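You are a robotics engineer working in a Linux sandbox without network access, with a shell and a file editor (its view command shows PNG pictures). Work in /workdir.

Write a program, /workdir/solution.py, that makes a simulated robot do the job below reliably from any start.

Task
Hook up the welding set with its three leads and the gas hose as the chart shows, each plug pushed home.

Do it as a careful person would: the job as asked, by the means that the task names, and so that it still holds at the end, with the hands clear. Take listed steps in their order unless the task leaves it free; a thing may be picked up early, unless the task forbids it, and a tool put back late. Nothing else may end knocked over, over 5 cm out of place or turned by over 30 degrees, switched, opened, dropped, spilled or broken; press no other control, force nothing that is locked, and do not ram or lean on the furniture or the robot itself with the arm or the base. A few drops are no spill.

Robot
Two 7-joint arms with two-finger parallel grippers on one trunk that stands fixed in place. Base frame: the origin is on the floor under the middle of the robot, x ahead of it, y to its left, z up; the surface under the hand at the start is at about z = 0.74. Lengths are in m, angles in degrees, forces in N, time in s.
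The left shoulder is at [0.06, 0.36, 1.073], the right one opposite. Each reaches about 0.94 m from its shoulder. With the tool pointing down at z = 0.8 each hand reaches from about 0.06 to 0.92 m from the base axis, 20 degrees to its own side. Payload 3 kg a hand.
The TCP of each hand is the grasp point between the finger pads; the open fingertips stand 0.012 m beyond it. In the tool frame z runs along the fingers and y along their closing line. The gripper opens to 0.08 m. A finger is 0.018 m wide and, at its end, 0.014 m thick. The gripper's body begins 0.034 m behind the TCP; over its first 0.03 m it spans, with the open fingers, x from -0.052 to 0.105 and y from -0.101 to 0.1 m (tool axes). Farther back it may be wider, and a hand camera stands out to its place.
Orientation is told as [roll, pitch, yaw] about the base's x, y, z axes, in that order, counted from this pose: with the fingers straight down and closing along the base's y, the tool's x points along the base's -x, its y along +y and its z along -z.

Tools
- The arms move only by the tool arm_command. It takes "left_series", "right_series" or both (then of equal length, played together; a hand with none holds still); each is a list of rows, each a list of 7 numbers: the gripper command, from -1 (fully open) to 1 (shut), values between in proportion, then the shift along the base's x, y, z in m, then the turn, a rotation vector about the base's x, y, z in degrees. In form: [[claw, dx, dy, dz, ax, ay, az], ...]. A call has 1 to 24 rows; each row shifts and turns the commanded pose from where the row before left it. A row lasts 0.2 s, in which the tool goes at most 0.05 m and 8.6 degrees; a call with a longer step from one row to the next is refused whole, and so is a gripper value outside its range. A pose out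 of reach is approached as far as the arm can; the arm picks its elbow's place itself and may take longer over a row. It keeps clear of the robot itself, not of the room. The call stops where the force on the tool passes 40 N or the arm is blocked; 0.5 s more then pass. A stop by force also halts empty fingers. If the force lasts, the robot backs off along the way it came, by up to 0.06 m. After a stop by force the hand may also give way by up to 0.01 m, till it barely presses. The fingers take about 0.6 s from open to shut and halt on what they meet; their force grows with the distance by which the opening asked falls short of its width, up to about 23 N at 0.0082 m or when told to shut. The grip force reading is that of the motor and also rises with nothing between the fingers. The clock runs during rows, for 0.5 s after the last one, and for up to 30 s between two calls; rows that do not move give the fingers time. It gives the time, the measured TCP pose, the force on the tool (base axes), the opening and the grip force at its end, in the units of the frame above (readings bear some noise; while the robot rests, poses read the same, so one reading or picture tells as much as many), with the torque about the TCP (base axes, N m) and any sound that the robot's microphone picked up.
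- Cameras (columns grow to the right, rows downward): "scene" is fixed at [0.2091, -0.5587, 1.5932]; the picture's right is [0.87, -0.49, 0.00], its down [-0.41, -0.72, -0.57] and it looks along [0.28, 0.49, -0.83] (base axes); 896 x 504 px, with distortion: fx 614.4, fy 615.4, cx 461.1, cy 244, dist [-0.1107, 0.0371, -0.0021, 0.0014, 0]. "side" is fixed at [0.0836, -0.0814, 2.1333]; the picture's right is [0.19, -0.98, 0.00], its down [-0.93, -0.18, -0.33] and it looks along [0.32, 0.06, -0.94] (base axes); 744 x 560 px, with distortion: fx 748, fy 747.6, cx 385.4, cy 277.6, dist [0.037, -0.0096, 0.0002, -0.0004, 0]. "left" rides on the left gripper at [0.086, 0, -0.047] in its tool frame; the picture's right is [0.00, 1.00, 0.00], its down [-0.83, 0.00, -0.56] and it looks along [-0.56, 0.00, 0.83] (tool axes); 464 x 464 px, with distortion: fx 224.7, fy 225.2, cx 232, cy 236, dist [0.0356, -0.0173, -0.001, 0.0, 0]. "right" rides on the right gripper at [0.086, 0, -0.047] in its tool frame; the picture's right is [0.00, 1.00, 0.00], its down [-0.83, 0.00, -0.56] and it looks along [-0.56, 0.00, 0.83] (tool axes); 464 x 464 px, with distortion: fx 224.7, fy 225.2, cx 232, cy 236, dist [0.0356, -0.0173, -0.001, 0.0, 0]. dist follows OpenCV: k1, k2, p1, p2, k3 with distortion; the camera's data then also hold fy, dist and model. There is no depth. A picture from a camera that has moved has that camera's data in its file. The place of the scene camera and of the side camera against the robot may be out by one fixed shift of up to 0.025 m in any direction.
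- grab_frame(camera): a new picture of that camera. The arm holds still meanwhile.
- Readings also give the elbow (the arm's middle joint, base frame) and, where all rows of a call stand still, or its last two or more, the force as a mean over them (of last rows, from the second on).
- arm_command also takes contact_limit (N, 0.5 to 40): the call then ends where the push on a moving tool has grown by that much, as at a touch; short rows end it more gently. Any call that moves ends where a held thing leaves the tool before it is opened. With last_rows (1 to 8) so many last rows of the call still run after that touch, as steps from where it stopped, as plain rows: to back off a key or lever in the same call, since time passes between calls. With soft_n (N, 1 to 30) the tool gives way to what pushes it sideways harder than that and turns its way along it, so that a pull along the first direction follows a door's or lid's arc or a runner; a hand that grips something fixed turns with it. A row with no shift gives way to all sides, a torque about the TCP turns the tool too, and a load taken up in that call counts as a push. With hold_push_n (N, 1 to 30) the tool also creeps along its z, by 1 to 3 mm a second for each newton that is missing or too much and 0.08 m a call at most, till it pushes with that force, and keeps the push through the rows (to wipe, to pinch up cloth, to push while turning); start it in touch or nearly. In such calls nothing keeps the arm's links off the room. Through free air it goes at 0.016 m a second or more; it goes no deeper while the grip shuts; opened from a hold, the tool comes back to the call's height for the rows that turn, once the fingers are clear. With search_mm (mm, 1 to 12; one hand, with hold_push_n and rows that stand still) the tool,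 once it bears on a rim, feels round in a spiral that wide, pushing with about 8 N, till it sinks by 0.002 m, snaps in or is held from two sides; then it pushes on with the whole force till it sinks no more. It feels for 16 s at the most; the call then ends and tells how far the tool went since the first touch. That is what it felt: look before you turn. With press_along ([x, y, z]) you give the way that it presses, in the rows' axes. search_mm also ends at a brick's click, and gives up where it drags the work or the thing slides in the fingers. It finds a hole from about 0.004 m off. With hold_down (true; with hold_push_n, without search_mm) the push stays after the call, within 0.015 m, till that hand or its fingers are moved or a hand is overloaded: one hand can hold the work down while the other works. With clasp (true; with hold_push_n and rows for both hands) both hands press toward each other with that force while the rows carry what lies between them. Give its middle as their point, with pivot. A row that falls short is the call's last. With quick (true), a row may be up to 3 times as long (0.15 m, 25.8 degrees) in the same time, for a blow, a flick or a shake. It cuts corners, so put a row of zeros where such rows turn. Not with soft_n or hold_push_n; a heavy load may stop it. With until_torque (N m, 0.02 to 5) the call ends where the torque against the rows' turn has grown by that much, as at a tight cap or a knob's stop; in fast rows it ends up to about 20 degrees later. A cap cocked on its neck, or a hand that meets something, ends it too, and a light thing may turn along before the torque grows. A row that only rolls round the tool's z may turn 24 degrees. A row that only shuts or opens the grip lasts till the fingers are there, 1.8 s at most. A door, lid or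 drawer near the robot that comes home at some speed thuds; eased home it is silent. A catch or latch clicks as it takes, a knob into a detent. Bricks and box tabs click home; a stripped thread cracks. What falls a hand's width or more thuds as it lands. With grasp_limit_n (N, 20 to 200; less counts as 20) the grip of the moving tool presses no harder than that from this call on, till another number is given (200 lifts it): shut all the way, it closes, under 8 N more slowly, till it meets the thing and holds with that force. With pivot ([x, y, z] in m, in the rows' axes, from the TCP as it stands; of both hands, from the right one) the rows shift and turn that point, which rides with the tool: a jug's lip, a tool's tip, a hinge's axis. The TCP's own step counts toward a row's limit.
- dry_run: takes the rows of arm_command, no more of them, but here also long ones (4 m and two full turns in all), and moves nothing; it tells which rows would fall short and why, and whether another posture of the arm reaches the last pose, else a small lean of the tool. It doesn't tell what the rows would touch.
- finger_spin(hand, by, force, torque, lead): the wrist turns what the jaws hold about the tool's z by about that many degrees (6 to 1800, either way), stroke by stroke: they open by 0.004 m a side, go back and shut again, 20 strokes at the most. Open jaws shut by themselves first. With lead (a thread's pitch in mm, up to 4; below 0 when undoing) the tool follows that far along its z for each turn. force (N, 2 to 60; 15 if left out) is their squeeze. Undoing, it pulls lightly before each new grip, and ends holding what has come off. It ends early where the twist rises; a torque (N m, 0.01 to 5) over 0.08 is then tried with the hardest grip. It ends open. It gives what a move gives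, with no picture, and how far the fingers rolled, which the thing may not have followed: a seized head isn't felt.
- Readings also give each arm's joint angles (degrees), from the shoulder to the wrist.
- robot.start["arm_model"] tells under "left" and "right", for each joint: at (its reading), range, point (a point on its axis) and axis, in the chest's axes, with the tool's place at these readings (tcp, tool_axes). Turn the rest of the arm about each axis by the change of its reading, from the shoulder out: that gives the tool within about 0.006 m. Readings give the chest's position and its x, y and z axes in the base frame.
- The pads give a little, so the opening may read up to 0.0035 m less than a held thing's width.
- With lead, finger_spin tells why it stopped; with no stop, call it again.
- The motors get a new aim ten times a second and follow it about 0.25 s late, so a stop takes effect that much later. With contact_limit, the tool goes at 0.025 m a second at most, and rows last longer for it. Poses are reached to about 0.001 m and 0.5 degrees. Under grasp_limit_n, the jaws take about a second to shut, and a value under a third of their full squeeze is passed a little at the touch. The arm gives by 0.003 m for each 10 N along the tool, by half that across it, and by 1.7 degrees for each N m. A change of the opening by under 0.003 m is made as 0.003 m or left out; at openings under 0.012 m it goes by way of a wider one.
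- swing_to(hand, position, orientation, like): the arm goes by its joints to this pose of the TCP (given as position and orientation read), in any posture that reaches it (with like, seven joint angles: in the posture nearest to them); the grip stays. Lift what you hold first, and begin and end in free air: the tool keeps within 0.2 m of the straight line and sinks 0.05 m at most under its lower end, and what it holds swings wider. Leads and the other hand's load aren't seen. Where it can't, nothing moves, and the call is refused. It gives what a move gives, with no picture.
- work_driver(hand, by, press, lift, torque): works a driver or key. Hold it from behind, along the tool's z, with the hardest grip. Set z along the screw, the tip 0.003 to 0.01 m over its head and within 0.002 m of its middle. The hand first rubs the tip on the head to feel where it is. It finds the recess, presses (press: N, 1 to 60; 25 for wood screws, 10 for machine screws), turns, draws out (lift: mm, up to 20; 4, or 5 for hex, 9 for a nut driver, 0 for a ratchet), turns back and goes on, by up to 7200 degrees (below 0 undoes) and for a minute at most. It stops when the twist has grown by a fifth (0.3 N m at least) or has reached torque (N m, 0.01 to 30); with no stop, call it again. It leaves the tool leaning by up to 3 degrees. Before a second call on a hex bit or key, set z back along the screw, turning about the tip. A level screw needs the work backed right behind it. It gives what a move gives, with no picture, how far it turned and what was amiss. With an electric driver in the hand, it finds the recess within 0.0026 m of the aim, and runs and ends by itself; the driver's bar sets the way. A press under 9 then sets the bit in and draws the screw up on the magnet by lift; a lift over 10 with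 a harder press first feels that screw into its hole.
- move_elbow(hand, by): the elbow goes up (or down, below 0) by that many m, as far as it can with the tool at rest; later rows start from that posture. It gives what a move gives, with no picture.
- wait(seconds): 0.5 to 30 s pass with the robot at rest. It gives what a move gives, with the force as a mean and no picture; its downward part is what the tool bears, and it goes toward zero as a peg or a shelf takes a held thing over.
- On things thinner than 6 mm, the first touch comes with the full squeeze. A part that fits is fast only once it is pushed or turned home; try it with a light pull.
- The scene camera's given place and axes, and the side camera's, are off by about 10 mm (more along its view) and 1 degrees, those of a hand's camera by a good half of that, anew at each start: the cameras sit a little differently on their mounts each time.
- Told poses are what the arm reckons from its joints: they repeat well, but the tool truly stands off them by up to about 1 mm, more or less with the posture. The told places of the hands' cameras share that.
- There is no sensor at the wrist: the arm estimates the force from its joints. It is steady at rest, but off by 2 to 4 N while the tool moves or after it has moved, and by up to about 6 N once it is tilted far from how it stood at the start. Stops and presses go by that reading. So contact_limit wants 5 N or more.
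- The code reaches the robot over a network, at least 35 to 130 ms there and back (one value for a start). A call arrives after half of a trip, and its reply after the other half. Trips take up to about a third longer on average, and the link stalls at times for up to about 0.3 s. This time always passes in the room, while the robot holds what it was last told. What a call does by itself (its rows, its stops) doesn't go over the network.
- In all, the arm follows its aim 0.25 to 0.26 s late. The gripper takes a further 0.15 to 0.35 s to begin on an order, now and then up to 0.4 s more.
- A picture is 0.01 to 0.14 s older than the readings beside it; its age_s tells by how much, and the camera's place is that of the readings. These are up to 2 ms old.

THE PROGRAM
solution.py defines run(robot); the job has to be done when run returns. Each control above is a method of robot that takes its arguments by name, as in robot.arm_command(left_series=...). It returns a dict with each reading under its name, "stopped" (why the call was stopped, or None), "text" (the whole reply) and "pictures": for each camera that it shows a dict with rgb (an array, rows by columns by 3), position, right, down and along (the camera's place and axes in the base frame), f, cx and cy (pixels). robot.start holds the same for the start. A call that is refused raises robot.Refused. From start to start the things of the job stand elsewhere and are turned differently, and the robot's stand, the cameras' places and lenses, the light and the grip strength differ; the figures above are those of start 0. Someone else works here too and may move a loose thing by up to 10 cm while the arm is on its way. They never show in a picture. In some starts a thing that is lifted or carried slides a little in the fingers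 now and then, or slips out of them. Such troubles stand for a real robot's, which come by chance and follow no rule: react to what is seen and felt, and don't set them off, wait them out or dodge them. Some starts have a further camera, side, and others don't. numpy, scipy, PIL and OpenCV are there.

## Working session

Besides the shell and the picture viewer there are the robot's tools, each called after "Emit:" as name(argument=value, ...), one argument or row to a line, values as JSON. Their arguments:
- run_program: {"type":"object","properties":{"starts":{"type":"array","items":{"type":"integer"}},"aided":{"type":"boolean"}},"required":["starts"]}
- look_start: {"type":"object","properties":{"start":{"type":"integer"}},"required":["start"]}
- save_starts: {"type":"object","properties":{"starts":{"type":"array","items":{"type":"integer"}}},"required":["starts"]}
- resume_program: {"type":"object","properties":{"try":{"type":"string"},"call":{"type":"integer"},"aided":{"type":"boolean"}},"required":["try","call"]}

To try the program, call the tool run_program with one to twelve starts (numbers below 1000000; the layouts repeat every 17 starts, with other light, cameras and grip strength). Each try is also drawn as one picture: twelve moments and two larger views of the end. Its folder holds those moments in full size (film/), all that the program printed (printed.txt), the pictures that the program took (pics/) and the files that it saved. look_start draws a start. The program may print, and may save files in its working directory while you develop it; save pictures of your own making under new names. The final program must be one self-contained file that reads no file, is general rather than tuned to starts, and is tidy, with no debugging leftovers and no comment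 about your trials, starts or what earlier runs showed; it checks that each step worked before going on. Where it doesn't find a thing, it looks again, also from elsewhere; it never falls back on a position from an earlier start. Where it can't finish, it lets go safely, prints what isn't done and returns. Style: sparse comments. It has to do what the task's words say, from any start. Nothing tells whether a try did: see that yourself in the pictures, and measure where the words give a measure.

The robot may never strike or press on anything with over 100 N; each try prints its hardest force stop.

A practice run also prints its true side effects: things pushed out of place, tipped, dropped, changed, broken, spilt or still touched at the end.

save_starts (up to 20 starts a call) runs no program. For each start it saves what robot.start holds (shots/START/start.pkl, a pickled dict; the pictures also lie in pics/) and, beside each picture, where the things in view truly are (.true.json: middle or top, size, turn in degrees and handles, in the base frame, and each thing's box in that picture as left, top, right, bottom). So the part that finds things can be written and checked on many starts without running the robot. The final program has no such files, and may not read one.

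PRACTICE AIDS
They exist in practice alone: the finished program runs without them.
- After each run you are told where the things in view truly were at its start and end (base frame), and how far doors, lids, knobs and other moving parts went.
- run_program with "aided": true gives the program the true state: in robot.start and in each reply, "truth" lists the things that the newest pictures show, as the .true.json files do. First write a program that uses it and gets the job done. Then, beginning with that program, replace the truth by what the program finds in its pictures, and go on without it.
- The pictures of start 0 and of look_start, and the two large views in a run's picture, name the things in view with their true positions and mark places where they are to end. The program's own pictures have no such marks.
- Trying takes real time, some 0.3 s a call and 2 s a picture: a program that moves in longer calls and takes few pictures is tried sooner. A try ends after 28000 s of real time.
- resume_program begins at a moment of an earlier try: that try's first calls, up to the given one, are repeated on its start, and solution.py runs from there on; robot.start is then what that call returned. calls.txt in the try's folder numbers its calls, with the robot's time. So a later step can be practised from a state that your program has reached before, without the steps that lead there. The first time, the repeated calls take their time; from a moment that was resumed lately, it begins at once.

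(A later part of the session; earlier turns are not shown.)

```bash
cd /workdir && cat src/a_base.py src/e_arms.py src/f_plan.py
```

```text
"""Hooks up the welding set: both plugs of each lead go into the sockets that the chart gives them."""
import itertools
import math
from collections import Counter

import cv2
import numpy as np
from scipy import ndimage
from scipy.optimize import least_squares
from scipy.signal import find_peaks
from scipy.spatial.transform import Rotation

HANDS = ("left", "right")
SIDE = {"left": 1.0, "right": -1.0}
OTHER = {"left": "right", "right": "left"}
DOWN = np.diag([-1.0, 1.0, -1.0])
UP = np.array([0.0, 0.0, 1.0])
COLOURS = ("black", "red", "yellow", "blue")
TABLE_Z = 0.74
SOCKET_RISE = 0.05


def unit(v):
    return np.asarray(v, float) / np.linalg.norm(v)


def turn(axis, degrees):
    return Rotation.from_rotvec(unit(axis) * degrees, degrees=True).as_matrix()


def twist_between(axes, goal_axes):
    return Rotation.from_matrix(goal_axes @ axes.T).as_rotvec(degrees=True)


def attitude(yaw=0.0, tilt=0.0, lean=0.0):
    """Tool axes: fingers tilted ahead by tilt, hand leaning to the left by lean, all turned by yaw."""
    return turn(UP, yaw) @ turn((1, 0, 0), -lean) @ turn((0, 1, 0), -tilt) @ DOWN


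def heading(yaw):
    return np.array([math.cos(math.radians(yaw)), math.sin(math.radians(yaw)), 0.0])


def yaw_of(v):
    return math.degrees(math.atan2(v[1], v[0]))


def ramp(value, low, high):
    return np.clip((value - low) / (high - low), 0, 1)


def near(points, middle, radius):
    return points[np.linalg.norm(points - middle, axis=1) < radius]


def grid(xs, ys, zs):
    return np.stack(np.meshgrid(xs, ys, zs, indexing="ij"), -1)


class View:
    """An undistorted picture with its camera; mount is the camera's offset (shift, turn) in its own axes."""

    def __init__(self, picture, hand, mount):
        self.hand = hand
        self.focal = picture["f"]
        self.lens = np.array([[picture["f"], 0, picture["cx"]], [0, picture.get("fy", picture["f"]), picture["cy"]], [0, 0, 1]])
        rgb = np.ascontiguousarray(picture["rgb"])
        self.size = rgb.shape[1::-1]
        maps = cv2.initUndistortRectifyMap(self.lens, np.array(picture.get("dist", np.zeros(5)), float), None,
                                           self.lens, self.size, cv2.CV_32FC1)
        self.rgb = cv2.remap(rgb, *maps, cv2.INTER_CUBIC, borderMode=cv2.BORDER_REPLICATE)
        self.told_place = np.array(picture["position"], float)
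        u, _, vt = np.linalg.svd(np.array([picture["right"], picture["down"], picture["along"]], float).T)
        self.told_axes = u @ vt
        self.remount(mount)

    def remount(self, mount):
        self.place = self.told_place + self.told_axes @ mount[:3]
        self.axes = self.told_axes @ Rotation.from_rotvec(mount[3:]).as_matrix()

    def project(self, points):
        q = (np.asarray(points, float) - self.place) @ (self.axes @ self.lens.T)
        return np.where(q[..., 2:] > 1e-3, q[..., :2] / np.maximum(q[..., 2:], 1e-3), -1e3)

    def rays(self):
        cols, rows = np.meshgrid(np.arange(self.size[0]), np.arange(self.size[1]))
        return np.stack([cols, rows, np.ones_like(cols)], -1) @ (self.axes @ np.linalg.inv(self.lens)).T

    def shows(self, pixels, margin=0):
        return ((pixels >= margin) & (pixels <= np.array(self.size) - 1 - margin)).all(-1)

    def sample(self, image, points):
        pixels = self.project(points).astype(np.float32)
        return cv2.remap(image, pixels[..., 0], pixels[..., 1], cv2.INTER_LINEAR)


# Arms

PARK = np.array([0.38, 0.5, 1.12])
PARK_POSTURE = [-23, -35, 0, 150, 0, 65, -23]


class Arms:
    """Poses are pairs of TCP place and tool axes."""

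    def __init__(self, robot):
        self.robot = robot
        self.state = dict(robot.start)
        self.claw = {hand: -1.0 for hand in HANDS}
        self.mount = {hand: np.zeros(6) for hand in HANDS}
        self.snaps = 0

    def call(self, name, **arguments):
        reply = getattr(self.robot, name)(**arguments)
        self.state.update(reply)
        self.snaps += any("heard" in line and "snap" in line for line in reply["text"].splitlines())
        log_call(self, name, arguments, reply)  #dev
        return reply

    def place(self, hand):
        return np.array(self.state[hand + "_position"], float)

    def axes(self, hand):
        return Rotation.from_euler("xyz", self.state[hand + "_orientation"], degrees=True).as_matrix() @ DOWN

    def force(self, hand):
        return np.array(self.state[hand + "_ft_force"], float)

    def opening(self, hand):
        return self.state[hand + "_opening"]

    def at(self, hand, pose, shift=0.003, twist=2.0):
        return (np.linalg.norm(self.place(hand) - pose[0]) < shift
                and np.linalg.norm(twist_between(self.axes(hand), pose[1])) < twist)

    def rows(self, hand, poses, step):
        rows, place, axes = [], self.place(hand), self.axes(hand)
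        for goal, goal_axes in poses:
            shift, twist = np.asarray(goal, float) - place, twist_between(axes, goal_axes)
            count = max(1, math.ceil(np.linalg.norm(shift) / step), math.ceil(np.linalg.norm(twist) / (180 * step)))
            rows += [[self.claw[hand], *(shift / count).tolist(), *(twist / count).tolist()]] * count
            place, axes = np.asarray(goal, float), goal_axes
        return rows

    def rest(self, hand, count=1):
        return [[self.claw[hand]] + [0.0] * 6] * count

    def play(self, series, **options):
        """Plays rows for one hand or both; tells whether they ran to their end."""
        length = max(len(rows) for rows in series.values())
        series = {hand + "_series": rows + self.rest(hand, length - len(rows)) for hand, rows in series.items()}
        for first in range(0, length, 24):
            if self.call("arm_command", **{name: rows[first:first + 24] for name, rows in series.items()}, **options)["stopped"]:
                return False
        return True

    def follow(self, hand, poses, step=0.045, **options):
        return self.play({hand: self.rows(hand, poses, step) + self.rest(hand)}, **options)

    def feel(self, hand, poses, step, limit):
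        """Moves until something pushes back; tells whether the hand got to the last pose."""
        if self.follow(hand, poses, step, contact_limit=limit) and not self.at(hand, poses[-1], 0.002, 1.0):
            self.follow(hand, poses[-1:], 0.004)
        return self.at(hand, poses[-1])

    def nudge(self, hand, shift, step):
        return self.follow(hand, [(self.place(hand) + shift, self.axes(hand))], step)

    def move_both(self, poses):
        return self.play({hand: self.rows(hand, [pose], 0.045) + self.rest(hand) for hand, pose in poses.items()})

    def reaches(self, hand, poses):
        reply = self.robot.dry_run(**{hand + "_series": self.rows(hand, poses, 5.0)})
        log('   dry', hand, [v for k, v in reply.items() if 'short' in k])  #dev
        return not any("fall short" in key for key in reply)

    def set_jaws(self, hand, width):
        self.claw[hand] = float(np.clip(1 - width / 0.04, -1, 1))

    def jaws(self, hand, width):
        self.set_jaws(hand, width)
        self.play({hand: self.rest(hand, 4)})

    def park(self, *hands):
        """Takes the hands high up to their sides and the arms to their easy posture."""
        poses = {hand: (PARK * (1, SIDE[hand], 1), DOWN) for hand in hands}
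        for hand in hands:
            self.set_jaws(hand, 0.08)
        self.move_both(poses)
        for hand in hands:
            off = np.abs(np.array(self.state[hand + "_joint angles"]) - PARK_POSTURE).max()
            if off > 20 or not self.at(hand, poses[hand], 0.01, 5.0):
                try:
                    self.call("swing_to", hand=hand, position=poses[hand][0].tolist(), orientation=[0, 0, 0], like=PARK_POSTURE)
                except self.robot.Refused:
                    pass

    def look(self, hand):
        return View(self.robot.grab_frame(camera=hand)["pictures"][hand], hand, self.mount[hand])


# The set, the scene and the hand's room in it

KNOB_TOPS = {1: 0.067, 3: 0.067, 4: 0.058, 6: 0.058}
CAMERA_CORNER, FINGER_CORNERS = np.array([0.095, 0, -0.046]), np.array([[0.009, 0, 0.0126], [-0.009, 0, 0.0126]])
HAND_SHAPE = np.concatenate([part.reshape(-1, 3) for part in (
    grid([-0.052], np.linspace(-0.0155, 0.0155, 3), [-0.0445, -0.06, -0.079]),
    grid([-0.04], np.linspace(-0.0155, 0.0155, 3), [-0.0445]),
    grid([-0.02, 0.02], np.linspace(-0.101, 0.101, 15), [-0.037]),
    grid([-0.03], np.linspace(-0.101, 0.101, 15), [-0.055, -0.075, -0.1]),
    grid([-0.009], [-0.035, 0.035], [-0.02, 0.012]))])


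class Panel:
    """The welding set's front: its sockets, their leads and the blocks that the hands keep out of."""

    def __init__(self, sockets, wiring):
        self.sockets, self.wiring = sockets, wiring
        self.spans = {colour: [k for k, other in enumerate(wiring) if other == colour] for colour in COLOURS}
        self.x, self.y, self.z = sockets.mean(0)
        self.bench = self.z - SOCKET_RISE
        blocks = [self.block(1, 6, 0.04, 0, -0.05, 0.14), self.block(0, 7, 0.05, 0, -0.05, 0.05)]
        blocks += [self.block(k, k, 0.014, 0.012, top - 0.026, top) for k, top in KNOB_TOPS.items()]
        blocks += [self.block(7, 7, 0.02, -0.015, 0, 0.12), self.block(7, 7, 0.2, 0.4, -0.05, 0.01) - (0, 0.355, 0)]
        self.blocks = np.array(blocks)

    def block(self, first, last, beside, proud, bottom, top):
        return np.array([[self.x - proud, self.sockets[last, 1] - beside, self.z + bottom],
                         [self.x + 0.3, self.sockets[first, 1] + beside, self.z + top]])

    def room(self, pose):
        """How far the hand stays off the set, and its camera off the bench."""
        place, axes = pose
        points = (place + HAND_SHAPE @ axes.T)[:, None]
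        gap = np.maximum(self.blocks[:, 0] - points, points - self.blocks[:, 1]).max(-1).min()
        return min(gap, (place + axes @ CAMERA_CORNER)[2] - self.bench - 0.008)

    def lowest(self, axes):
        """The TCP's height with the fingertips just over the bench."""
        return self.bench + 0.0012 - (FINGER_CORNERS @ axes.T)[:, 2].min()

    def encloses(self, colour, socket):
        return self.spans[colour][0] < socket < self.spans[colour][1]

    def in_loop(self, colour, point, margin=0.0):
        """Whether a point lies within the loop that this lead makes once it is plugged in."""
        left, right = self.sockets[self.spans[colour], 1]
        half = (left - right) / 2
        aside, out = abs(point[1] - right - half) / (half + margin), abs(self.x - point[0]) / (0.22 - half / 2 + margin)
        return aside ** 2.6 + out ** 2.6 < 1


class Scene:
    """What a scan showed: the leads as points, the sockets with a plug in them and the loose plugs."""

    def __init__(self, views, panel):
        self.views = views  #dev
        cells, origin = carve(views, panel)
        self.points = {colour: origin + np.argwhere(cells[colour]) * CELL for colour in COLOURS}
        self.plugged = {k for k, colour in enumerate(panel.wiring) if fills(self.points[colour], panel.sockets[k])}
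        self.loose = []
        for colour, span in panel.spans.items():
            filled = [panel.sockets[k] for k in span if k in self.plugged]
            if len(filled) < 2:
                self.loose += [settled(plug, panel) for plug in find_plugs(views, colour, cells[colour], origin, filled)]

    def others(self, colour):
        return np.concatenate([points for other, points in self.points.items() if other != colour])

    def around(self, plug):
        """Points of everything near a plug but the plug itself and the cable right behind it."""
        own = self.points[plug.colour]
        along = (own - plug.face) @ plug.way
        aside = np.linalg.norm((own - plug.face - along[:, None] * plug.way) * (1, 1, 0.6), axis=1)
        return near(np.concatenate([self.others(plug.colour), own[(aside > 0.017) | (along > 0.025)]]), plug.middle, 0.17)

    def cable(self, plug):
        """Points along the cable behind a plug, each with the cable's direction towards the plug."""
        spot, way, trail = plug.face - PLUG_LENGTH * plug.way, plug.way, []
        for _ in range(16):
            ahead = near(self.points[plug.colour], spot - 0.01 * way, 0.008)
            if len(ahead) < 8:
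                break
            spot, way = ahead.mean(0), unit(way + unit(spot - ahead.mean(0)))
            trail.append((spot, way))
        return trail


def backed_off(pose, distance):
    return pose[0] - distance * pose[1][:, 2], pose[1]


def between(pose, goal, share):
    spin = Rotation.from_rotvec(twist_between(pose[1], goal[1]) * share, degrees=True).as_matrix()
    return pose[0] + (goal[0] - pose[0]) * share, spin @ pose[1]


def approach(pose):
    hover = backed_off(pose, 0.065)
    return [(hover[0] + (-0.02, 0, 0.1), pose[1]), hover]


def crowding(points, pose, width):
    """How much lead lies in the way of the fingers, and a little of how much lies under the hand."""
    x, y, z = ((points - pose[0]) @ pose[1]).T
    fingers = (np.abs(x) < 0.013) & (np.abs(y) < width / 2 + 0.016) & (z < 0.016)
    body = (np.abs(x) < 0.028) & (np.abs(y) < 0.1) & (z < -0.037)
    camera = (x > 0.028) & (x < 0.105) & (np.abs(y) < 0.022) & (z < -0.046)
    return fingers.sum() / 60 + (body.sum() + camera.sum()) / 1500


def covering(points, plug):
    """How much lead stands over a plug's front, where lifting the plug would lift it too."""
    ahead, aside, above = ((points - plug.face) @ turn(UP, plug.yaw)).T
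    return np.sum((np.abs(ahead + 0.003) < 0.022) & (np.abs(aside) < 0.014) & (above > 0.018)) / 80


def crowding_along(points, pose, goal, width):
    steps = int(np.linalg.norm(goal[0] - pose[0]) / 0.02) + 1
    return max(crowding(points, between(pose, goal, step / steps), width) for step in range(1, steps + 1))
```

```bash
cd /workdir && cat src/f2_jobs.py src/g_job.py
```

```text
# Jobs: each has a socket that it serves, a cost, a path for the hand and a way to perform it

GRIP_BACK, GRIP_RISE, STANDOFF = 0.035, 0.007, 0.007
CABLE_GAP, YIELD = 0.009, 0.0004


def leave(arms, hand, width):
    """Lets go and draws the hand back and up, trying other ways out where something holds it."""
    arms.jaws(hand, width)
    for shift in ((0, 0, 0), (0, 0.03, 0), (0, -0.06, 0), (0.02, 0.03, 0)):
        place, axes = backed_off((arms.place(hand), arms.axes(hand)), 0.06)
        if arms.follow(hand, [(place + shift, axes), (place + shift + (0, 0, 0.03), axes)], 0.02, contact_limit=15):
            break
        arms.jaws(hand, 0.05)
    arms.follow(hand, [(arms.place(hand) + (-0.01, 0, 0.07), arms.axes(hand))], 0.03)


def descend(arms, hand, pose):
    """Brings the fingers from the hover down to a pose; tells whether they got there."""
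    return arms.follow(hand, [backed_off(pose, 0.025)], 0.02, contact_limit=15) and arms.feel(hand, [pose], 0.005, 12)


def push(arms, hand, panel, farthest, hardest):
    """Pushes ahead ever harder, within these limits; tells whether a plug snapped home."""
    snaps, stroke, aim = arms.snaps, 0.0025 * AHEAD, arms.place(hand)[0]
    for _ in range(14):
        place, axes = arms.place(hand), arms.axes(hand)
        if arms.snaps > snaps or place[0] > farthest or -arms.force(hand)[0] > hardest or panel.room((place + stroke, axes)) < 0:
            break
        if not arms.nudge(hand, stroke, 0.001):
            return arms.snaps > snaps
        aim += stroke[0]
    arms.nudge(hand, min(arms.place(hand)[0] - aim, 0) * AHEAD, 0.004)
    return arms.snaps > snaps


def ease(arms, hand, unloaded):
    """Gives way sideways and up or down until the hand bears about the same as when it was free."""
    for _ in range(3):
        load = (arms.force(hand) - unloaded) * (0, 1, 1)
        if np.linalg.norm(load) > 3:
            arms.nudge(hand, load * YIELD, 0.002)


class Seating:
    """Pushes a plug that sticks in its socket home from behind, with the fingers round the cable."""

    def __init__(self, socket, tilt, panel):
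        self.socket, self.tilt, self.panel = socket, tilt, panel
        self.width = 2 * PLUG_RADIUS[panel.wiring[socket]] + 0.008
        self.behind = (panel.sockets[socket] + (-0.068, 0, 0.005), attitude(0, tilt))
        self.last = (panel.sockets[socket] + (-0.044, 0, 0.005), self.behind[1])

    def path(self):
        return approach(self.behind) + [self.behind, self.last]

    def press(self, arms, hand):
        arms.jaws(hand, CABLE_GAP)
        arms.follow(hand, [between(self.behind, self.last, 0.3)], 0.003, contact_limit=8)
        return push(arms, hand, self.panel, self.last[0][0], 35)

    def perform(self, arms, hand):
        arms.set_jaws(hand, self.width)
        home = arms.follow(hand, approach(self.behind)) and descend(arms, hand, self.behind) and self.press(arms, hand)
        leave(arms, hand, self.width + 0.006)
        return home


class Grip:
    """A way to take a plug; tilt is the hand's once the plug is level, twist turns the plug as the jaws shut."""

    def __init__(self, plug, tilt, twist, play, panel):
        self.plug, self.tilt, self.twist = plug, tilt, twist
        self.width = 2 * PLUG_RADIUS[plug.colour] + play + 0.035 * abs(math.sin(math.radians(twist)))
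        axes, level = attitude(plug.yaw + twist, tilt + plug.pitch), attitude(plug.yaw + twist, plug.pitch)
        way, up = -level[:, 0], -level[:, 2]
        axis_point = plug.face - GRIP_BACK * plug.way
        self.pose = (axis_point + up * max(GRIP_RISE, (panel.lowest(axes) - axis_point[2]) / up[2]), axes)
        self.face = axis_point + GRIP_BACK * way
        self.shut_at(self.pose[0])

    def shut_at(self, place):
        self.face_in_hand = (self.face - place) @ self.pose[1] * (1, 0, 1)

    def holding(self, face):
        """The hand's pose that has the plug level, pointing ahead, with its face here."""
        axes = attitude(0, self.tilt)
        return face - axes @ self.face_in_hand, axes


class Insertion:
    """Takes a loose plug, carries it to its socket, feels for the hole and pushes it home."""

    def __init__(self, grip, socket, panel):
        self.grip, self.socket, self.tilt, self.panel = grip, socket, grip.tilt, panel
        self.pin = PIN_LENGTH[grip.plug.colour]
        self.seating = Seating(socket, grip.tilt, panel)
        self.rise = 0.003

    def pose_at(self, distance):
        return self.grip.holding(self.panel.sockets[self.socket] - distance * AHEAD)

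    def carry(self):
        (place, axes), ready = self.grip.pose, self.pose_at(self.pin + STANDOFF)
        height, x = max(ready[0][2] + self.rise, place[2] + 0.02), ready[0][0] - 0.012
        return [(np.array([min(place[0], x), place[1], place[2] + 0.015]), axes),
                (np.array([min(place[0], x), place[1], height]), axes),
                (np.array([x, ready[0][1], height]), ready[1]), ready]

    def clear_of(self, points):
        """Carries the plug over the leads that stand in its way."""
        if crowding_along(points, *self.carry()[1:3], 0.025) > 0.8:
            self.rise = 0.034

    def path(self):
        return approach(self.grip.pose) + [self.grip.pose] + self.carry() + [self.pose_at(0), self.seating.behind]

    def holds(self, arms, hand):
        return abs(arms.opening(hand) - 2 * PLUG_RADIUS[self.grip.plug.colour] + 0.0005) < 0.003

    def take(self, arms, hand):
        """Checks from close by that the plug still lies there, and grips it."""
        grip = self.grip
        arms.set_jaws(hand, grip.width)
        if not (arms.follow(hand, approach(grip.pose)) and shows_plug(paint(arms.look(hand), self.panel), grip.plug)
                and descend(arms, hand, grip.pose)):
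            return False
        arms.jaws(hand, 0)
        grip.shut_at(arms.place(hand))
        return self.holds(arms, hand)

    def find_hole(self, arms, hand):
        """Feels for the socket with the pin and slides it in as far as it goes easily."""
        arms.follow(hand, [self.pose_at(self.pin + 0.003)], 0.004, contact_limit=8)
        arms.play({hand: arms.rest(hand, 3)}, hold_push_n=8, search_mm=5, press_along=AHEAD.tolist())
        log('  found', self.grip.plug.colour, hand, ((arms.place(hand) - self.pose_at(0)[0]) * 1000).round(1))  #dev
        return self.holds(arms, hand) and arms.place(hand)[0] > self.pose_at(self.pin - 0.004)[0][0]

    def push_home(self, arms, hand):
        if push(arms, hand, self.panel, self.pose_at(0)[0][0] + 0.001, 20):
            return True
        log('  from behind')  #dev
        arms.jaws(hand, self.seating.width + 0.006)
        return arms.feel(hand, [self.seating.behind], 0.005, 12) and self.seating.press(arms, hand)

    def put_down(self, arms, hand):
        """Lays the held plug on the bench, clear of the set."""
        place, axes = arms.place(hand), arms.axes(hand)
        x = min(place[0], self.pose_at(0.06)[0][0])
        arms.follow(hand, [(np.array([x, *place[1:]]), axes)], 0.01, contact_limit=15)
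        arms.follow(hand, [(np.array([*arms.place(hand)[:2], self.panel.lowest(axes) + 0.003]), axes)], 0.005, contact_limit=7)

    def perform(self, arms, hand):
        home, snaps = False, arms.snaps
        if self.take(arms, hand):
            arrived, unloaded = arms.feel(hand, self.carry(), 0.02, 15), arms.force(hand)
            if arrived and self.holds(arms, hand) and self.find_hole(arms, hand):
                ease(arms, hand, unloaded)
                home = arms.snaps > snaps or self.push_home(arms, hand)
            elif self.holds(arms, hand):
                self.put_down(arms, hand)
        leave(arms, hand, max(arms.opening(hand), self.seating.width + 0.006))
        return home


class Tug:
    """Draws a plug by its cable along the bench to where it can be taken."""
    width = 0.022

    def __init__(self, plug, socket, pose, tilt, shift, spin):
        self.socket, self.pose, self.tilt = socket, pose, tilt
        self.source = plug  #dev
        spun = turn(UP, spin)
        self.goal = (pose[0] + shift + 0.003 * UP, spun @ pose[1])
        self.moved = Plug(plug.colour, pose[0] + shift + spun @ (plug.face - pose[0]), spun @ plug.way)

    def path(self):
        return approach(self.pose) + [self.pose, self.goal, backed_off(self.goal, 0.06)]

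    def perform(self, arms, hand):
        arms.set_jaws(hand, self.width)
        if arms.follow(hand, approach(self.pose)) and descend(arms, hand, self.pose):
            arms.jaws(hand, 0)
            if arms.opening(hand) > CABLE_RADIUS:
                arms.follow(hand, [(self.pose[0] + 0.003 * UP, self.pose[1]), self.goal], 0.01, contact_limit=10)
        leave(arms, hand, max(arms.opening(hand), self.width))
        return False


# Planning

class Planner:
    """Lists what can be done next in a scene; tried counts the earlier jobs that left a socket undone."""

    def __init__(self, scene, panel, tried):
        self.scene, self.panel, self.filled, self.tried = scene, panel, scene.plugged, tried
        self.done = [colour for colour, span in panel.spans.items() if self.filled.issuperset(span)]
        self.targets = [(plug, socket) for plug in scene.loose for socket in self.socket_for(plug)]

    def socket_for(self, plug):
        sockets = [k for k in self.panel.spans[plug.colour] if k not in self.filled]
        if len(sockets) < 2:
            return sockets
        mates = [other.middle[1] for other in self.scene.loose if other.colour == plug.colour and other is not plug]
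        return sockets[:1] if plug.middle[1] > (mates[0] if mates else self.scene.points[plug.colour][:, 1].mean()) else sockets[1:]

    def fenced(self, plug, socket):
        """Whether a plug lies inside a plugged lead's loop while its socket is outside."""
        return any(self.panel.in_loop(colour, plug.middle) and not self.panel.encloses(colour, socket) for colour in self.done)

    def order_cost(self, plug, socket):
        """A begun lead is finished first; a lead goes before those it encloses and after those it would cover."""
        panel, (left, right) = self.panel, self.panel.spans[plug.colour]
        cost = 2.5 * any(panel.encloses(colour, socket) for colour in COLOURS if colour not in self.done)
        if left in self.filled or right in self.filled:
            return cost - 0.6
        for other, its_socket in self.targets:
            if other.colour != plug.colour and not panel.encloses(plug.colour, its_socket):
                cost += 0.5 * panel.in_loop(plug.colour, other.face - GRIP_BACK * other.way, 0.035)
        outward = (panel.sockets[socket, 1] - plug.face[1]) * (1 if socket == left else -1)
        return cost - 2.0 * np.clip(outward, -0.15, 0.15) - 0.1 * (right - left)

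    def insertions(self, plug, socket):
        points, jobs = self.scene.around(plug), []
        hindrance = covering(points, plug) + 2.0 * self.fenced(plug, socket) + 0.4 * self.tried[Insertion, socket]
        for tilt, twist in itertools.product((28, 23, 18, 12), (0, -10, 10, -20, 20)):
            options = []
            for play in (0.02, 0.008):
                job = Insertion(Grip(plug, tilt, twist, play, self.panel), socket, self.panel)
                if self.panel.room(job.grip.pose) > 0.002 and self.panel.room(job.pose_at(0)) > 0.001:
                    job.cost = hindrance + crowding(points, job.grip.pose, job.grip.width)
                    job.cost += 0.03 * (28 - tilt) + 0.002 * twist ** 2 + 15 * (0.02 - play)
                    options.append(job)
            jobs += sorted(options, key=lambda job: job.cost)[:1]
        for job in jobs:
            job.clear_of(self.scene.others(plug.colour))
        return jobs

    def place_cost(self, plug, socket, points):
        """How badly a plug would lie for being taken and plugged in."""
        grip = Grip(plug, 25, 0, 0.035, self.panel)
        off = plug.face - self.panel.sockets[socket] + 0.06 * AHEAD
        return (min((crowding(points, grip.pose, grip.width) + covering(points, plug)) / 2, 3.0) + 2.0 * self.fenced(plug, socket)
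                + 3.0 * (self.panel.room(grip.pose) < 0.01) + 4.0 * np.linalg.norm(off[:2]) + (plug.yaw / 70) ** 2)

    def tugs(self, plug, socket):
        panel, jobs = self.panel, []
        others, own = near(self.scene.others(plug.colour), plug.middle, 0.3), self.scene.points[plug.colour]
        raised = others[others[:, 2] > panel.bench + 0.02]
        shifts = [length * heading(way) for length in (0.03, 0.055, 0.085) for way in range(0, 360, 30)]
        spins = {0.0, round(float(np.clip(-plug.yaw, -30, 30)), -1)}
        for (lever, (spot, way)), tilt in itertools.product(list(enumerate(self.scene.cable(plug)))[1::2], (0, 20)):
            axes = attitude((yaw_of(way) + 90) % 180 - 90, tilt)
            place = spot - 0.006 * axes[:, 2]
            pose = (np.array([*place[:2], max(place[2], panel.lowest(axes))]), axes)
            apart = np.linalg.norm(np.cross(own - spot, way), axis=1) > 0.015
            cost = crowding(np.concatenate([others, own[apart]]), pose, Tug.width) + 0.02 * lever
            if cost > 1.5 or panel.room(pose) < 0.003 or spot[0] < panel.x - 0.28:
                continue
            options = [Tug(plug, socket, pose, tilt, shift, spin) for shift in shifts for spin in spins]
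            options = [job for job in options if panel.room(job.goal) > 0.003]
            for job in options:
                job.cost = (0.9 + cost + crowding_along(raised, pose, job.goal, 0.012)
                            + self.place_cost(job.moved, socket, others) + 0.5 * self.tried[Tug, socket])
            jobs += sorted(options, key=lambda job: job.cost)[:2]
        return jobs

    def seatings(self, socket):
        jobs = [Seating(socket, tilt, self.panel) for tilt in (28, 23, 18)]
        for job in jobs:
            job.cost = -1.0 + 0.03 * (28 - job.tilt) + self.tried[Seating, socket]
        return jobs

    def jobs(self, unseated):
        jobs = [job for socket in unseated for job in self.seatings(socket)]
        for plug, socket in self.targets:
            options = self.insertions(plug, socket)
            if min((job.cost for job in options), default=math.inf) > 1.2:
                options += self.tugs(plug, socket)
            for job in options:
                job.cost += self.order_cost(plug, socket)
            jobs += options
        return jobs


# Looking

SURVEY_POSES = [(-0.15, 0.10, 0.11, -30, 5, 0), (-0.14, 0.0, 0.08, 0, 22, 0), (-0.16, -0.10, 0.11, 30, 5, 0),
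                (-0.15, -0.06, 0.11, 0, 10, -30), (-0.15, 0.06, 0.11, 0, 10, 30), (-0.10, 0.0, 0.18, 0, -15, 0)]
SCAN_POSES = [(0.02, 0.19, -25), (-0.13, 0.10, -10), (0.0, 0.0, -25), (-0.13, -0.10, -10), (0.02, -0.19, -25)]
SCAN_SHIFTS = [(0, 0), (-0.03, 0.045), (-0.06, -0.045)]


def find_row(arms):
    """Rough places of the sockets, seen from well above the bench, or None."""
    spots = []
    for x, y, z in ((0.42, 0.17, 1.02), (0.5, 0.27, 1.02), (0.38, 0.1, 0.98)):
        for hand in HANDS:
            arms.follow(hand, [(np.array([x, y * SIDE[hand], z]), attitude(tilt=5))])
            spots += spot_sockets(arms.look(hand), 0.45, 0.85)
            arms.park(hand)
        if len(spots) >= 6 and len(merge_sockets(spots)) >= 6:
            return merge_sockets(spots)
    return None


def survey(arms, row):
    """Measures all the sockets from close by and corrects the hand cameras' mounts by them."""
    views = []
    for inward in (0.16, 0.1, 0.22):
        x, z = np.median(row[:, 0]), TABLE_Z + SOCKET_RISE
        for hand, y in zip(HANDS, (row[0, 1] - inward, row[-1, 1] + inward)):
            side = SIDE[hand]
            for dx, dy, dz, yaw, tilt, lean in SURVEY_POSES:
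                arms.follow(hand, [(np.array([x + dx, y + side * dy, z + dz]), attitude(side * yaw, tilt, side * lean))])
                views.append(arms.look(hand))
            arms.park(hand)
        for _ in range(2):
            row = merge_sockets(list(row) + [spot for view in views for spot in spot_sockets(view, x - 0.03, x + 0.03)])
            sockets, arms.mount = adjust(views, row)
            if len(sockets) == 2 * len(COLOURS):
                return sockets
    return None


def read_wiring(arms, sockets):
    middle = sockets.mean(0)
    hands = HANDS if middle[1] > 0 else HANDS[::-1]
    for (dx, dy, dz), hand in itertools.product(((-0.04, 0, 0.29), (-0.09, 0.05, 0.26), (0, -0.05, 0.32)), hands):
        arms.follow(hand, [(middle + (dx, dy, dz), attitude(tilt=45))])
        wiring = read_chart(arms.look(hand), sockets)
        arms.park(hand)
        if wiring:
            return wiring
    return None


def find_panel(arms):
    row = find_row(arms)
    sockets = None if row is None else survey(arms, row)
    wiring = None if sockets is None else read_wiring(arms, sockets)
    return Panel(sockets, wiring) if wiring else None


def scan(arms, panel, shift):
    views = []
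    for dx, dy, tilt in SCAN_POSES:
        middle = np.array([panel.x + dx + shift[0], panel.y + dy + shift[1], panel.z + 0.17])
        arms.move_both({hand: (middle + (0, 0.23 * SIDE[hand], 0), attitude(tilt=tilt)) for hand in HANDS})
        views += [paint(arms.look(hand), panel) for hand in HANDS]
    arms.park(*HANDS)
    return Scene(views, panel)


# The whole job

def choose(arms, jobs, panel, tried):
    """The cheapest job that a hand can reach with something to spare, and that hand."""
    options = []
    for job, hand in itertools.product(jobs, HANDS):
        across = -SIDE[hand] * (job.path()[0][0][1] + panel.sockets[job.socket, 1])
        options.append((job.cost + 0.2 * across + 0.5 * tried[job.socket, hand, job.tilt], hand, job))
    options.sort(key=lambda option: option[0])
    for spare in (1.0, 0.0):
        for _, hand, job in options[:80]:
            path = job.path()
            harder = [(place - 0.008 * spare * AHEAD, axes @ turn((0, 1, 0), -2.0 * spare)) for place, axes in path]
            if arms.reaches(hand, harder) and arms.reaches(hand, path):
                return hand, job
    return None, None


def hook_up(arms, panel):
    """Plugs in what it can; returns the sockets whose plugs are home."""
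    seated, tried, misses = set(), Counter(), 0
    for _ in range(36):
        scene = scan(arms, panel, SCAN_SHIFTS[misses % len(SCAN_SHIFTS)])
        log_scene(arms, scene, panel)  #dev
        seated &= scene.plugged
        if len(seated) == len(panel.sockets):
            break
        planner = Planner(scene, panel, tried)
        jobs = planner.jobs([socket for socket in scene.plugged - seated if tried[Seating, socket] < 3])
        log_jobs(jobs)  #dev
        hand, job = choose(arms, jobs, panel, tried)
        if job is None:
            tried.update([(Insertion, socket) for _, socket in planner.targets] * 2)
            misses += 1
            if misses > 4:
                break
            continue
        log('JOB', hand, job_text(job))  #dev
        if job.perform(arms, hand):
            seated.add(job.socket)
        else:
            tried.update([(type(job), job.socket), (job.socket, hand, job.tilt)])
        log('RESULT', job.socket, job.socket in seated)  #dev
        arms.park(hand)
    return seated


def run(robot):
    arms = Arms(robot)
    arms.park(*HANDS)
    panel = find_panel(arms)
    if panel is None:
        print("Not done: the sockets or the chart could not be made out, so nothing is plugged in.")
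        return
    seated = hook_up(arms, panel)
    undone = [f"socket {k + 1} ({colour})" for k, colour in enumerate(panel.wiring) if k not in seated]
    print("Not done, from the left: " + ", ".join(undone) if undone else "All plugs are home.")
    log('END', sorted(seated))  #dev
```

```bash
cd /workdir && cat src/c_leads.py src/z_dev.py src/x_1.py && cat sm.sh lg.sh hs.py t_plan.py
```

```text
# Leads: colour against the bench top, carved out in space; plugs by their outline

PLUG_RADIUS = {"black": 0.010, "red": 0.010, "yellow": 0.0095, "blue": 0.0085}
PIN_LENGTH = {"black": 0.014, "red": 0.014, "yellow": 0.011, "blue": 0.015}
BODY_LENGTH, PLUG_LENGTH, CABLE_RADIUS = 0.0325, 0.0425, 0.0035
FINGER_SLOPE, EDGE = 0.26, 0.0014
CELL = 0.002


def disc(radius):
    return cv2.getStructuringElement(cv2.MORPH_ELLIPSE, (2 * radius + 1,) * 2)


def bench_colour(view, panel):
    zone = grid(panel.x - np.arange(0.02, 0.25, 0.005), panel.y + np.arange(-0.45, 0.45, 0.005), [TABLE_Z])[:, :, 0]
    pixels = view.project(zone)
    seen = view.shows(pixels, 2) & (pixels[..., 1] < view.lens[1, 2] + FINGER_SLOPE * view.focal)
    return np.median(view.sample(view.rgb, zone)[seen], 0) if seen.any() else np.median(view.rgb, (0, 1))


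def paint(view, panel):
    """Adds to a view how much each pixel shows of each lead, and where it surely shows none."""
    level = np.log(cv2.GaussianBlur(view.rgb.astype(np.float32), (0, 0), 0.6) + 2) - np.log(bench_colour(view, panel) + 2)
    warm, cool, light = level[..., 0] - level[..., 1], level[..., 2] - level[..., 1], level[..., 1]
    red = ramp(warm, 0.2, 0.55)
    yellow = ramp(-cool, 0.2, 0.55) * (1 - red)
    grey = ramp(cool - warm - 0.2 * light, 0.17, 0.41) * ramp(-light, -0.05, 0.1) * (1 - red) * (1 - yellow)
    blue = ramp(cool - warm + 0.3 * light, 0.45, 0.85)
    fringe = cv2.dilate(blue, disc(2))
    blue, black = np.maximum(blue, fringe * ramp(cool - warm, 0.2, 0.6)), grey * (1 - fringe)
    clear = 1 - np.clip(red + yellow + blue + black, 0, 1)
    rays = view.rays()
    ground_x = view.place[0] + rays[..., 0] * (TABLE_Z - view.place[2]) / np.minimum(rays[..., 2], -1e-3)
    wood = ((clear > 0.7) & (np.hypot(warm, cool) < 0.2) & (np.abs(ground_x - panel.x + 0.15) < 0.15)).astype(np.uint8)
    backed = cv2.morphologyEx(cv2.morphologyEx(wood, cv2.MORPH_OPEN, disc(2)), cv2.MORPH_CLOSE, disc(30))
    free = (np.arange(len(rays)) < view.lens[1, 2] + FINGER_SLOPE * view.focal)[:, None]
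    shares = (np.dstack([black * backed, red, yellow, blue]) * free[..., None]).astype(np.float32)
    view.leads, view.clear = shares * backed[..., None], (clear * free).astype(np.float32)
    view.signed = {colour: shares[..., k] - view.clear for k, colour in enumerate(COLOURS)}
    return view


def carve(views, panel):
    """For each colour the cells that all pictures agree its lead fills, and the cells' origin."""
    origin = np.array([panel.x - 0.36, panel.y - 0.52, TABLE_Z + 0.003])
    shape = (180, 520, 45)
    filled = np.zeros((len(COLOURS),) + shape, bool)
    for level in range(shape[2]):
        votes, doubts = np.zeros(shape[:2] + (len(COLOURS),), np.float32), np.zeros(shape[:2], np.float32)
        for view in views:
            plane = np.array([[0, CELL, 0], [CELL, 0, 0], origin + level * CELL * UP - view.place]).T
            warp = dict(M=view.lens @ view.axes.T @ plane, dsize=shape[1::-1], flags=cv2.INTER_LINEAR | cv2.WARP_INVERSE_MAP)
            votes += cv2.warpPerspective(view.leads, **warp)
            doubts += cv2.warpPerspective(view.clear, **warp)
        filled[..., level] = np.moveaxis(votes > 1.7 + 4 * doubts[..., None], -1, 0)
    for cells in filled:
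        labels, _ = ndimage.label(cells, np.ones((3, 3, 3)))
        cells &= (np.bincount(labels.ravel()) >= 60)[labels]
    return dict(zip(COLOURS, filled)), origin


class Plug:
    """face is the middle of the body's front, way points along the pin."""

    def __init__(self, colour, face, way, quality=0.0):
        self.colour, self.face, self.way, self.quality = colour, face, way, quality
        self.middle = face - way * BODY_LENGTH / 2
        self.yaw, self.pitch = yaw_of(way), math.degrees(math.asin(way[2]))


def outline(radius, faces, ways, eye):
    """Points on the plugs' outlines as seen from eye, and the outward directions there."""
    sight = faces - ways * BODY_LENGTH / 2 - eye
    sight /= np.linalg.norm(sight, axis=1)[:, None]
    across = np.cross(ways, sight)
    across /= np.linalg.norm(across, axis=1)[:, None]
    onward = np.cross(sight, across)
    rim = np.cross(across, ways) * -np.sign(np.sum(ways * sight, 1))[:, None]
    spots, outward = [], []
    for side in (across, -across):
        for back in np.linspace(0.002, BODY_LENGTH, 6):
            spots.append(faces - back * ways + radius * side)
            outward.append(side)
        for angle in (0.6, 0.8, 1.0):
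            spots.append(faces + radius * (math.cos(angle) * side + math.sin(angle) * rim))
            outward.append(onward)
        for angle in (0.35, 0.7):
            normal = math.cos(angle) * side - math.sin(angle) * onward
            spots.append(faces - BODY_LENGTH * ways + radius * normal)
            outward.append(normal)
    return np.stack(spots, 1), np.stack(outward, 1)


def match_plugs(views, colour, faces, ways):
    """How well each of these plug poses fits the pictures, up to about 1."""
    spine = faces[:, None] + ways[:, None] * np.array([-0.01, -0.025, -0.043, -0.049, -0.055, 0.021, 0.026])[:, None]
    total, known = np.zeros(len(faces)), np.zeros(len(faces))
    for view in views:
        spots, outward = outline(PLUG_RADIUS[colour], faces, ways, view.place)
        inside = view.sample(view.signed[colour], np.hstack([spots - EDGE * outward, spine[:, :5]]))
        outside = view.sample(view.signed[colour], np.hstack([spots + EDGE * outward, spine[:, 5:]]))
        total += inside.sum(1) - outside.sum(1)
        known += np.abs(inside).sum(1) + np.abs(outside).sum(1)
    return total / (0.75 * known + 0.25 * known.max() + 10)


def fit_plug(views, colour, middle, yaw, pitch=0.0, spread=(0.004, 15.0)):
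    """The plug pose near this one that fits the pictures best."""
    random = np.random.default_rng(0)
    mean = np.array([*middle, yaw, pitch])
    scatter = np.diag(np.array([spread[0]] * 3 + [spread[1]] * 2) ** 2)
    for _ in range(14):
        tries = random.multivariate_normal(mean, scatter, 160)
        tries[0] = mean
        turned, raised = np.radians(tries[:, 3]), np.radians(tries[:, 4])
        ways = np.c_[np.cos(turned) * np.cos(raised), np.sin(turned) * np.cos(raised), np.sin(raised)]
        faces = tries[:, :3] + ways * BODY_LENGTH / 2
        scores = match_plugs(views, colour, faces, ways)
        best = tries[np.argsort(-scores)[:24]]
        scatter = 0.25 * scatter + 0.75 * (best - mean).T @ (best - mean) / len(best)
        mean = best.mean(0)
    return Plug(colour, faces[0], ways[0], float(scores[0]))


def settled(plug, panel):
    """A plug whose front seems to rest on the bench, put exactly there."""
    rest = panel.bench + PLUG_RADIUS[plug.colour]
    if plug.face[2] > rest + 0.0035:
        return plug
    way = plug.way if plug.pitch < -6 and plug.middle[2] > rest + 0.001 else heading(plug.yaw)
    return Plug(plug.colour, np.array([*plug.face[:2], rest]), way, plug.quality)


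def find_plugs(views, colour, cells, origin, filled):
    """The plugs of a lead that show, but for those in the filled sockets."""
    bulk = ndimage.gaussian_filter(cells[::2, ::2, ::2].astype(np.float32), 0.005 / (2 * CELL), mode="constant")
    peaks = np.argwhere((bulk == ndimage.maximum_filter(bulk, 11)) & (bulk > 0.3))
    middles = [origin + peak * 2 * CELL for peak in sorted(peaks, key=lambda index: -bulk[tuple(index)])]
    middles = [middle for middle in middles if all(np.linalg.norm(middle + 0.03 * AHEAD - socket) > 0.022 for socket in filled)]
    points, found = origin + np.argwhere(cells) * CELL, []
    for middle in middles[:6]:
        yaw = yaw_of(np.linalg.eigh(np.cov(near(points, middle, 0.03)[:, :2].T))[1][:, -1])
        seeing = [view for view in views if view.shows(view.project(middle))]
        found += [fit_plug(seeing, colour, middle, yaw + flip) for flip in (0, 180)]
    plugs = []
    for plug in sorted(found, key=lambda plug: -plug.quality):
        if plug.quality > 0.55 and all(np.linalg.norm(plug.middle - other.middle) > 0.018 for other in plugs):
            plugs.append(plug)
    return plugs[:2 - len(filled)]


def fills(points, socket):
    """Whether a lead's points make up a plug's body right before this socket."""
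    ahead, aside = np.abs(points[:, 0] - socket[0] + 0.032), np.linalg.norm(points[:, 1:] - socket[1:], axis=1)
    return np.sum((ahead < 0.008) & (aside < 0.008)) > 220


def shows_plug(view, plug):
    shifts = grid([0], np.linspace(-0.002, 0.002, 3), np.linspace(-0.002, 0.004, 4)).reshape(-1, 3) @ turn(UP, plug.yaw).T
    quality = match_plugs([view], plug.colour, plug.face + shifts, np.tile(plug.way, (len(shifts), 1))).max()
    log('  close %.2f' % quality)  #dev
    return quality > 0.25


import pickle, time, sys, os
np.set_printoptions(precision=4, suppress=True, linewidth=200)
DEV = {'calls': 0, 'scan': 0, 'log': None}
def log(*a):
    if DEV['log'] is None: DEV['log'] = open('log.txt', 'w') if 'run_offline' not in os.environ else sys.stdout
    print(*a, file=DEV['log'], flush=True)
def log_call(arms, name, a, r):
    hands = [h for h in HANDS if h + '_series' in a] or [a.get('hand')]
    extra = [l for l in r['text'].split('\n') if l.strip() and (not l.startswith(('left', 'right', 'chest', 'time', 'stop')) or 'short' in l)]
    h = hands[0] or 'left'
    if len(hands) == 1 and (r[h + '_position'][2] < 0.9 or r['stopped']) or r['stopped'] or extra:
        log('     t%.1f' % r['time_s'], h[0], np.array(r[h + '_position']), r[h + '_orientation'], 'F', r[h + '_ft_force'], 'o', r[h + '_opening'], r[h + '_finger_force'], (r['stopped'] or '')[:95], extra or '')
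def plug_text(p): return '%s %s y%.0f p%.1f q%.2f' % (p.colour, p.face.round(4), p.yaw, p.pitch, p.quality)
def job_text(j):
    if isinstance(j, Seating): return 'SEAT %d tilt %d cost %.2f' % (j.socket, j.tilt, j.cost)
    if isinstance(j, Tug): return 'TUG %s->%d cost %.2f tilt %d at %s by %s to %s' % (plug_text(j.source), j.socket, j.cost, j.tilt, j.pose[0].round(3), (j.goal[0] - j.pose[0]).round(3), plug_text(j.moved))
    g = j.grip
    return '%s->%d cost %.2f tilt %d twist %d w %.3f rise %.3f' % (plug_text(g.plug), j.socket, j.cost, g.tilt, g.twist, g.width, j.rise)
def log_jobs(jobs):
    seen = []
    for j in sorted(jobs, key=lambda j: j.cost):
        if (type(j), j.socket) not in seen: seen.append((type(j), j.socket)); log('   opt', job_text(j))
def picture(scene, panel):
    xs = np.arange(panel.x + 0.02, panel.x - 0.33, -0.00125); ys = np.arange(panel.y + 0.48, panel.y - 0.48, -0.00125)
    G = grid(xs, ys, [0.76])[:, :, 0]; best = np.full(G.shape[:2], -1.0); out = np.zeros(G.shape, np.uint8)
    for v in scene.views:
        p = v.project(G); d = G - v.place; w = -d[..., 2] / np.linalg.norm(d, axis=-1)
        w[~v.shows(p, 2) | (p[..., 1] > 295)] = -2
        m = w > best; out[m] = v.sample(v.rgb, G)[m]; best[m] = w[m]
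    hull = np.full(G.shape, 255, np.uint8); side = np.full((75, G.shape[1], 3), 225, np.uint8)
    px = lambda q: (np.clip((ys[0] - q[..., 1]) / 0.00125, 0, len(ys) - 2).astype(int), np.clip((xs[0] - q[..., 0]) / 0.00125, 0, len(xs) - 2).astype(int))
    COL = {'black': (60, 60, 60), 'red': (255, 0, 0), 'yellow': (220, 200, 0), 'blue': (0, 80, 255)}
    P = np.concatenate([np.c_[p, np.tile(COL[c], (len(p), 1))] for c, p in scene.points.items()]); P = P[np.argsort(P[:, 2])]
    c, r = px(P); zr = np.clip((0.833 - P[:, 2]) / 0.00125, 0, 73).astype(int); f = ramp(P[:, 2:3], 0.765, 0.785) * 0.55
    for i in (0, 1):
        for j in (0, 1): hull[r + i, c + j] = P[:, 3:] * (1 - f) + 255 * f; side[zr + i, c + j] = P[:, 3:]
    for p in scene.loose:
        t = lambda q: tuple(map(int, px(q)))
        cv2.arrowedLine(hull, t(p.face - p.way * .04), t(p.face + p.way * .014), (0, 200, 0), 1)
        cv2.putText(hull, '%.2f' % p.quality, t(p.face + [-.02, -.012, 0]), 0, .4, (0, 120, 0), 1)
    return out[:, :, ::-1].copy(), np.vstack([hull, side])[:, :, ::-1].copy()
def log_scene(arms, scene, panel):
    k = DEV['scan']; DEV['scan'] += 1
    log('SCAN', k, 't', arms.state['time_s'], 'plugged', sorted(scene.plugged))
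    for p in scene.loose: log('   loose', plug_text(p))
    a, b = picture(scene, panel); cv2.imwrite('scan%02d.jpg' % k, a); cv2.imwrite('hull%02d.png' % k, b)
    pickle.dump(dict(sockets=panel.sockets, wiring=panel.wiring, mount=arms.mount, places=[(v.hand, v.told_place) for v in scene.views], time=arms.state['time_s']), open('scan%02d.pkl' % k, 'wb'))

def resume(robot, run, k=0):
    d=pickle.load(open('/workdir/runs/%s/scan%02d.pkl'%(run,k),'rb')); A=Arms(robot); A.mount=d['mount']
    for h in HANDS: A.claw[h]=1.0 if A.state[h+'_finger_force']>10 else 1-A.opening(h)/0.04
    return A,Panel(d['sockets'],d['wiring'])
def truth(robot,name):
    T={}
    for c in ('side','scene'):
        try:
            for t in robot.grab_frame(camera=c)['truth']:
                if t['name']==name+' plug': T[tuple(t['centre'])]=(t['centre'],t['yaw'],t['tilt'])
        except robot.Refused: pass
    return list(T.values())
#!/bin/sh
# sm.sh run-prefix : one line per job
for d in runs/$1*; do echo "== $d"; awk '/^JOB/{s=$0; sub(/^JOB /,"",s); e=""} /^  found/{f=$0; sub(/.*\[/,"[",f); e=e" f"f} /^  close/{if($2<0.45) e=e" close"$2} /from behind/{e=e" BEHIND"} /left the tool/{e=e" SLIP"} /passed its limit/{match($0,/at [0-9]+ N/); e=e" STOP"substr($0,RSTART+3,RLENGTH-5)} /changed by as much/{e=e" touch"} /^     t.*short/{e=e" SHORT"} /heard: [^s]/{match($0,/heard: [a-z ]+/); e=e" "substr($0,RSTART,RLENGTH)} /^RESULT/{gsub(/ +/," ",s); gsub(/ +/," ",e); sub(/ p0.0/,"",s); sub(/ twist 0/,"",s); sub(/ w 0.0[0-9]+/,"",s); sub(/ rise 0.003/,"",s); print ($3=="True"?"+ ":"- ") s e} /^END/{print}' $d/log.txt | cut -c1-${2:-175}; done
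#!/bin/sh
# lg.sh run n  : n-th job of a run
awk -v n=$2 '/^JOB/{k++} k==n&&!d{print} k==n&&/^RESULT/{d=1}' runs/$1/log.txt | cut -c1-${3:-170}
import cv2,numpy as np,sys
run=sys.argv[1]; L=[]
for k in map(int,sys.argv[2:]):
    im=cv2.imread('runs/%s/hull%02d.png'%(run,k))[:250,60:700].copy(); cv2.putText(im,str(k),(5,240),0,.8,(0,0,0),2); cv2.rectangle(im,(0,0),(639,249),(128,128,128),1)
    L.append(cv2.resize(im,None,fx=.8,fy=.8,interpolation=cv2.INTER_AREA))
while len(L)%3: L.append(np.zeros_like(L[0]))
cv2.imwrite('v/a.png',np.vstack([np.hstack(L[i:i+3]) for i in range(0,len(L),3)]))
import off, dev as M, numpy as np, sys, time
run,k=sys.argv[1],int(sys.argv[2]); V,P,_=off.scan(M,run,k); t=time.time()
sc=M.Scene(V,P); t1=time.time()
J=M.Planner(sc,P,M.Counter()).jobs([]); print(len(sc.loose),len(J),t1-t,time.time()-t1); M.log_jobs(J)
```

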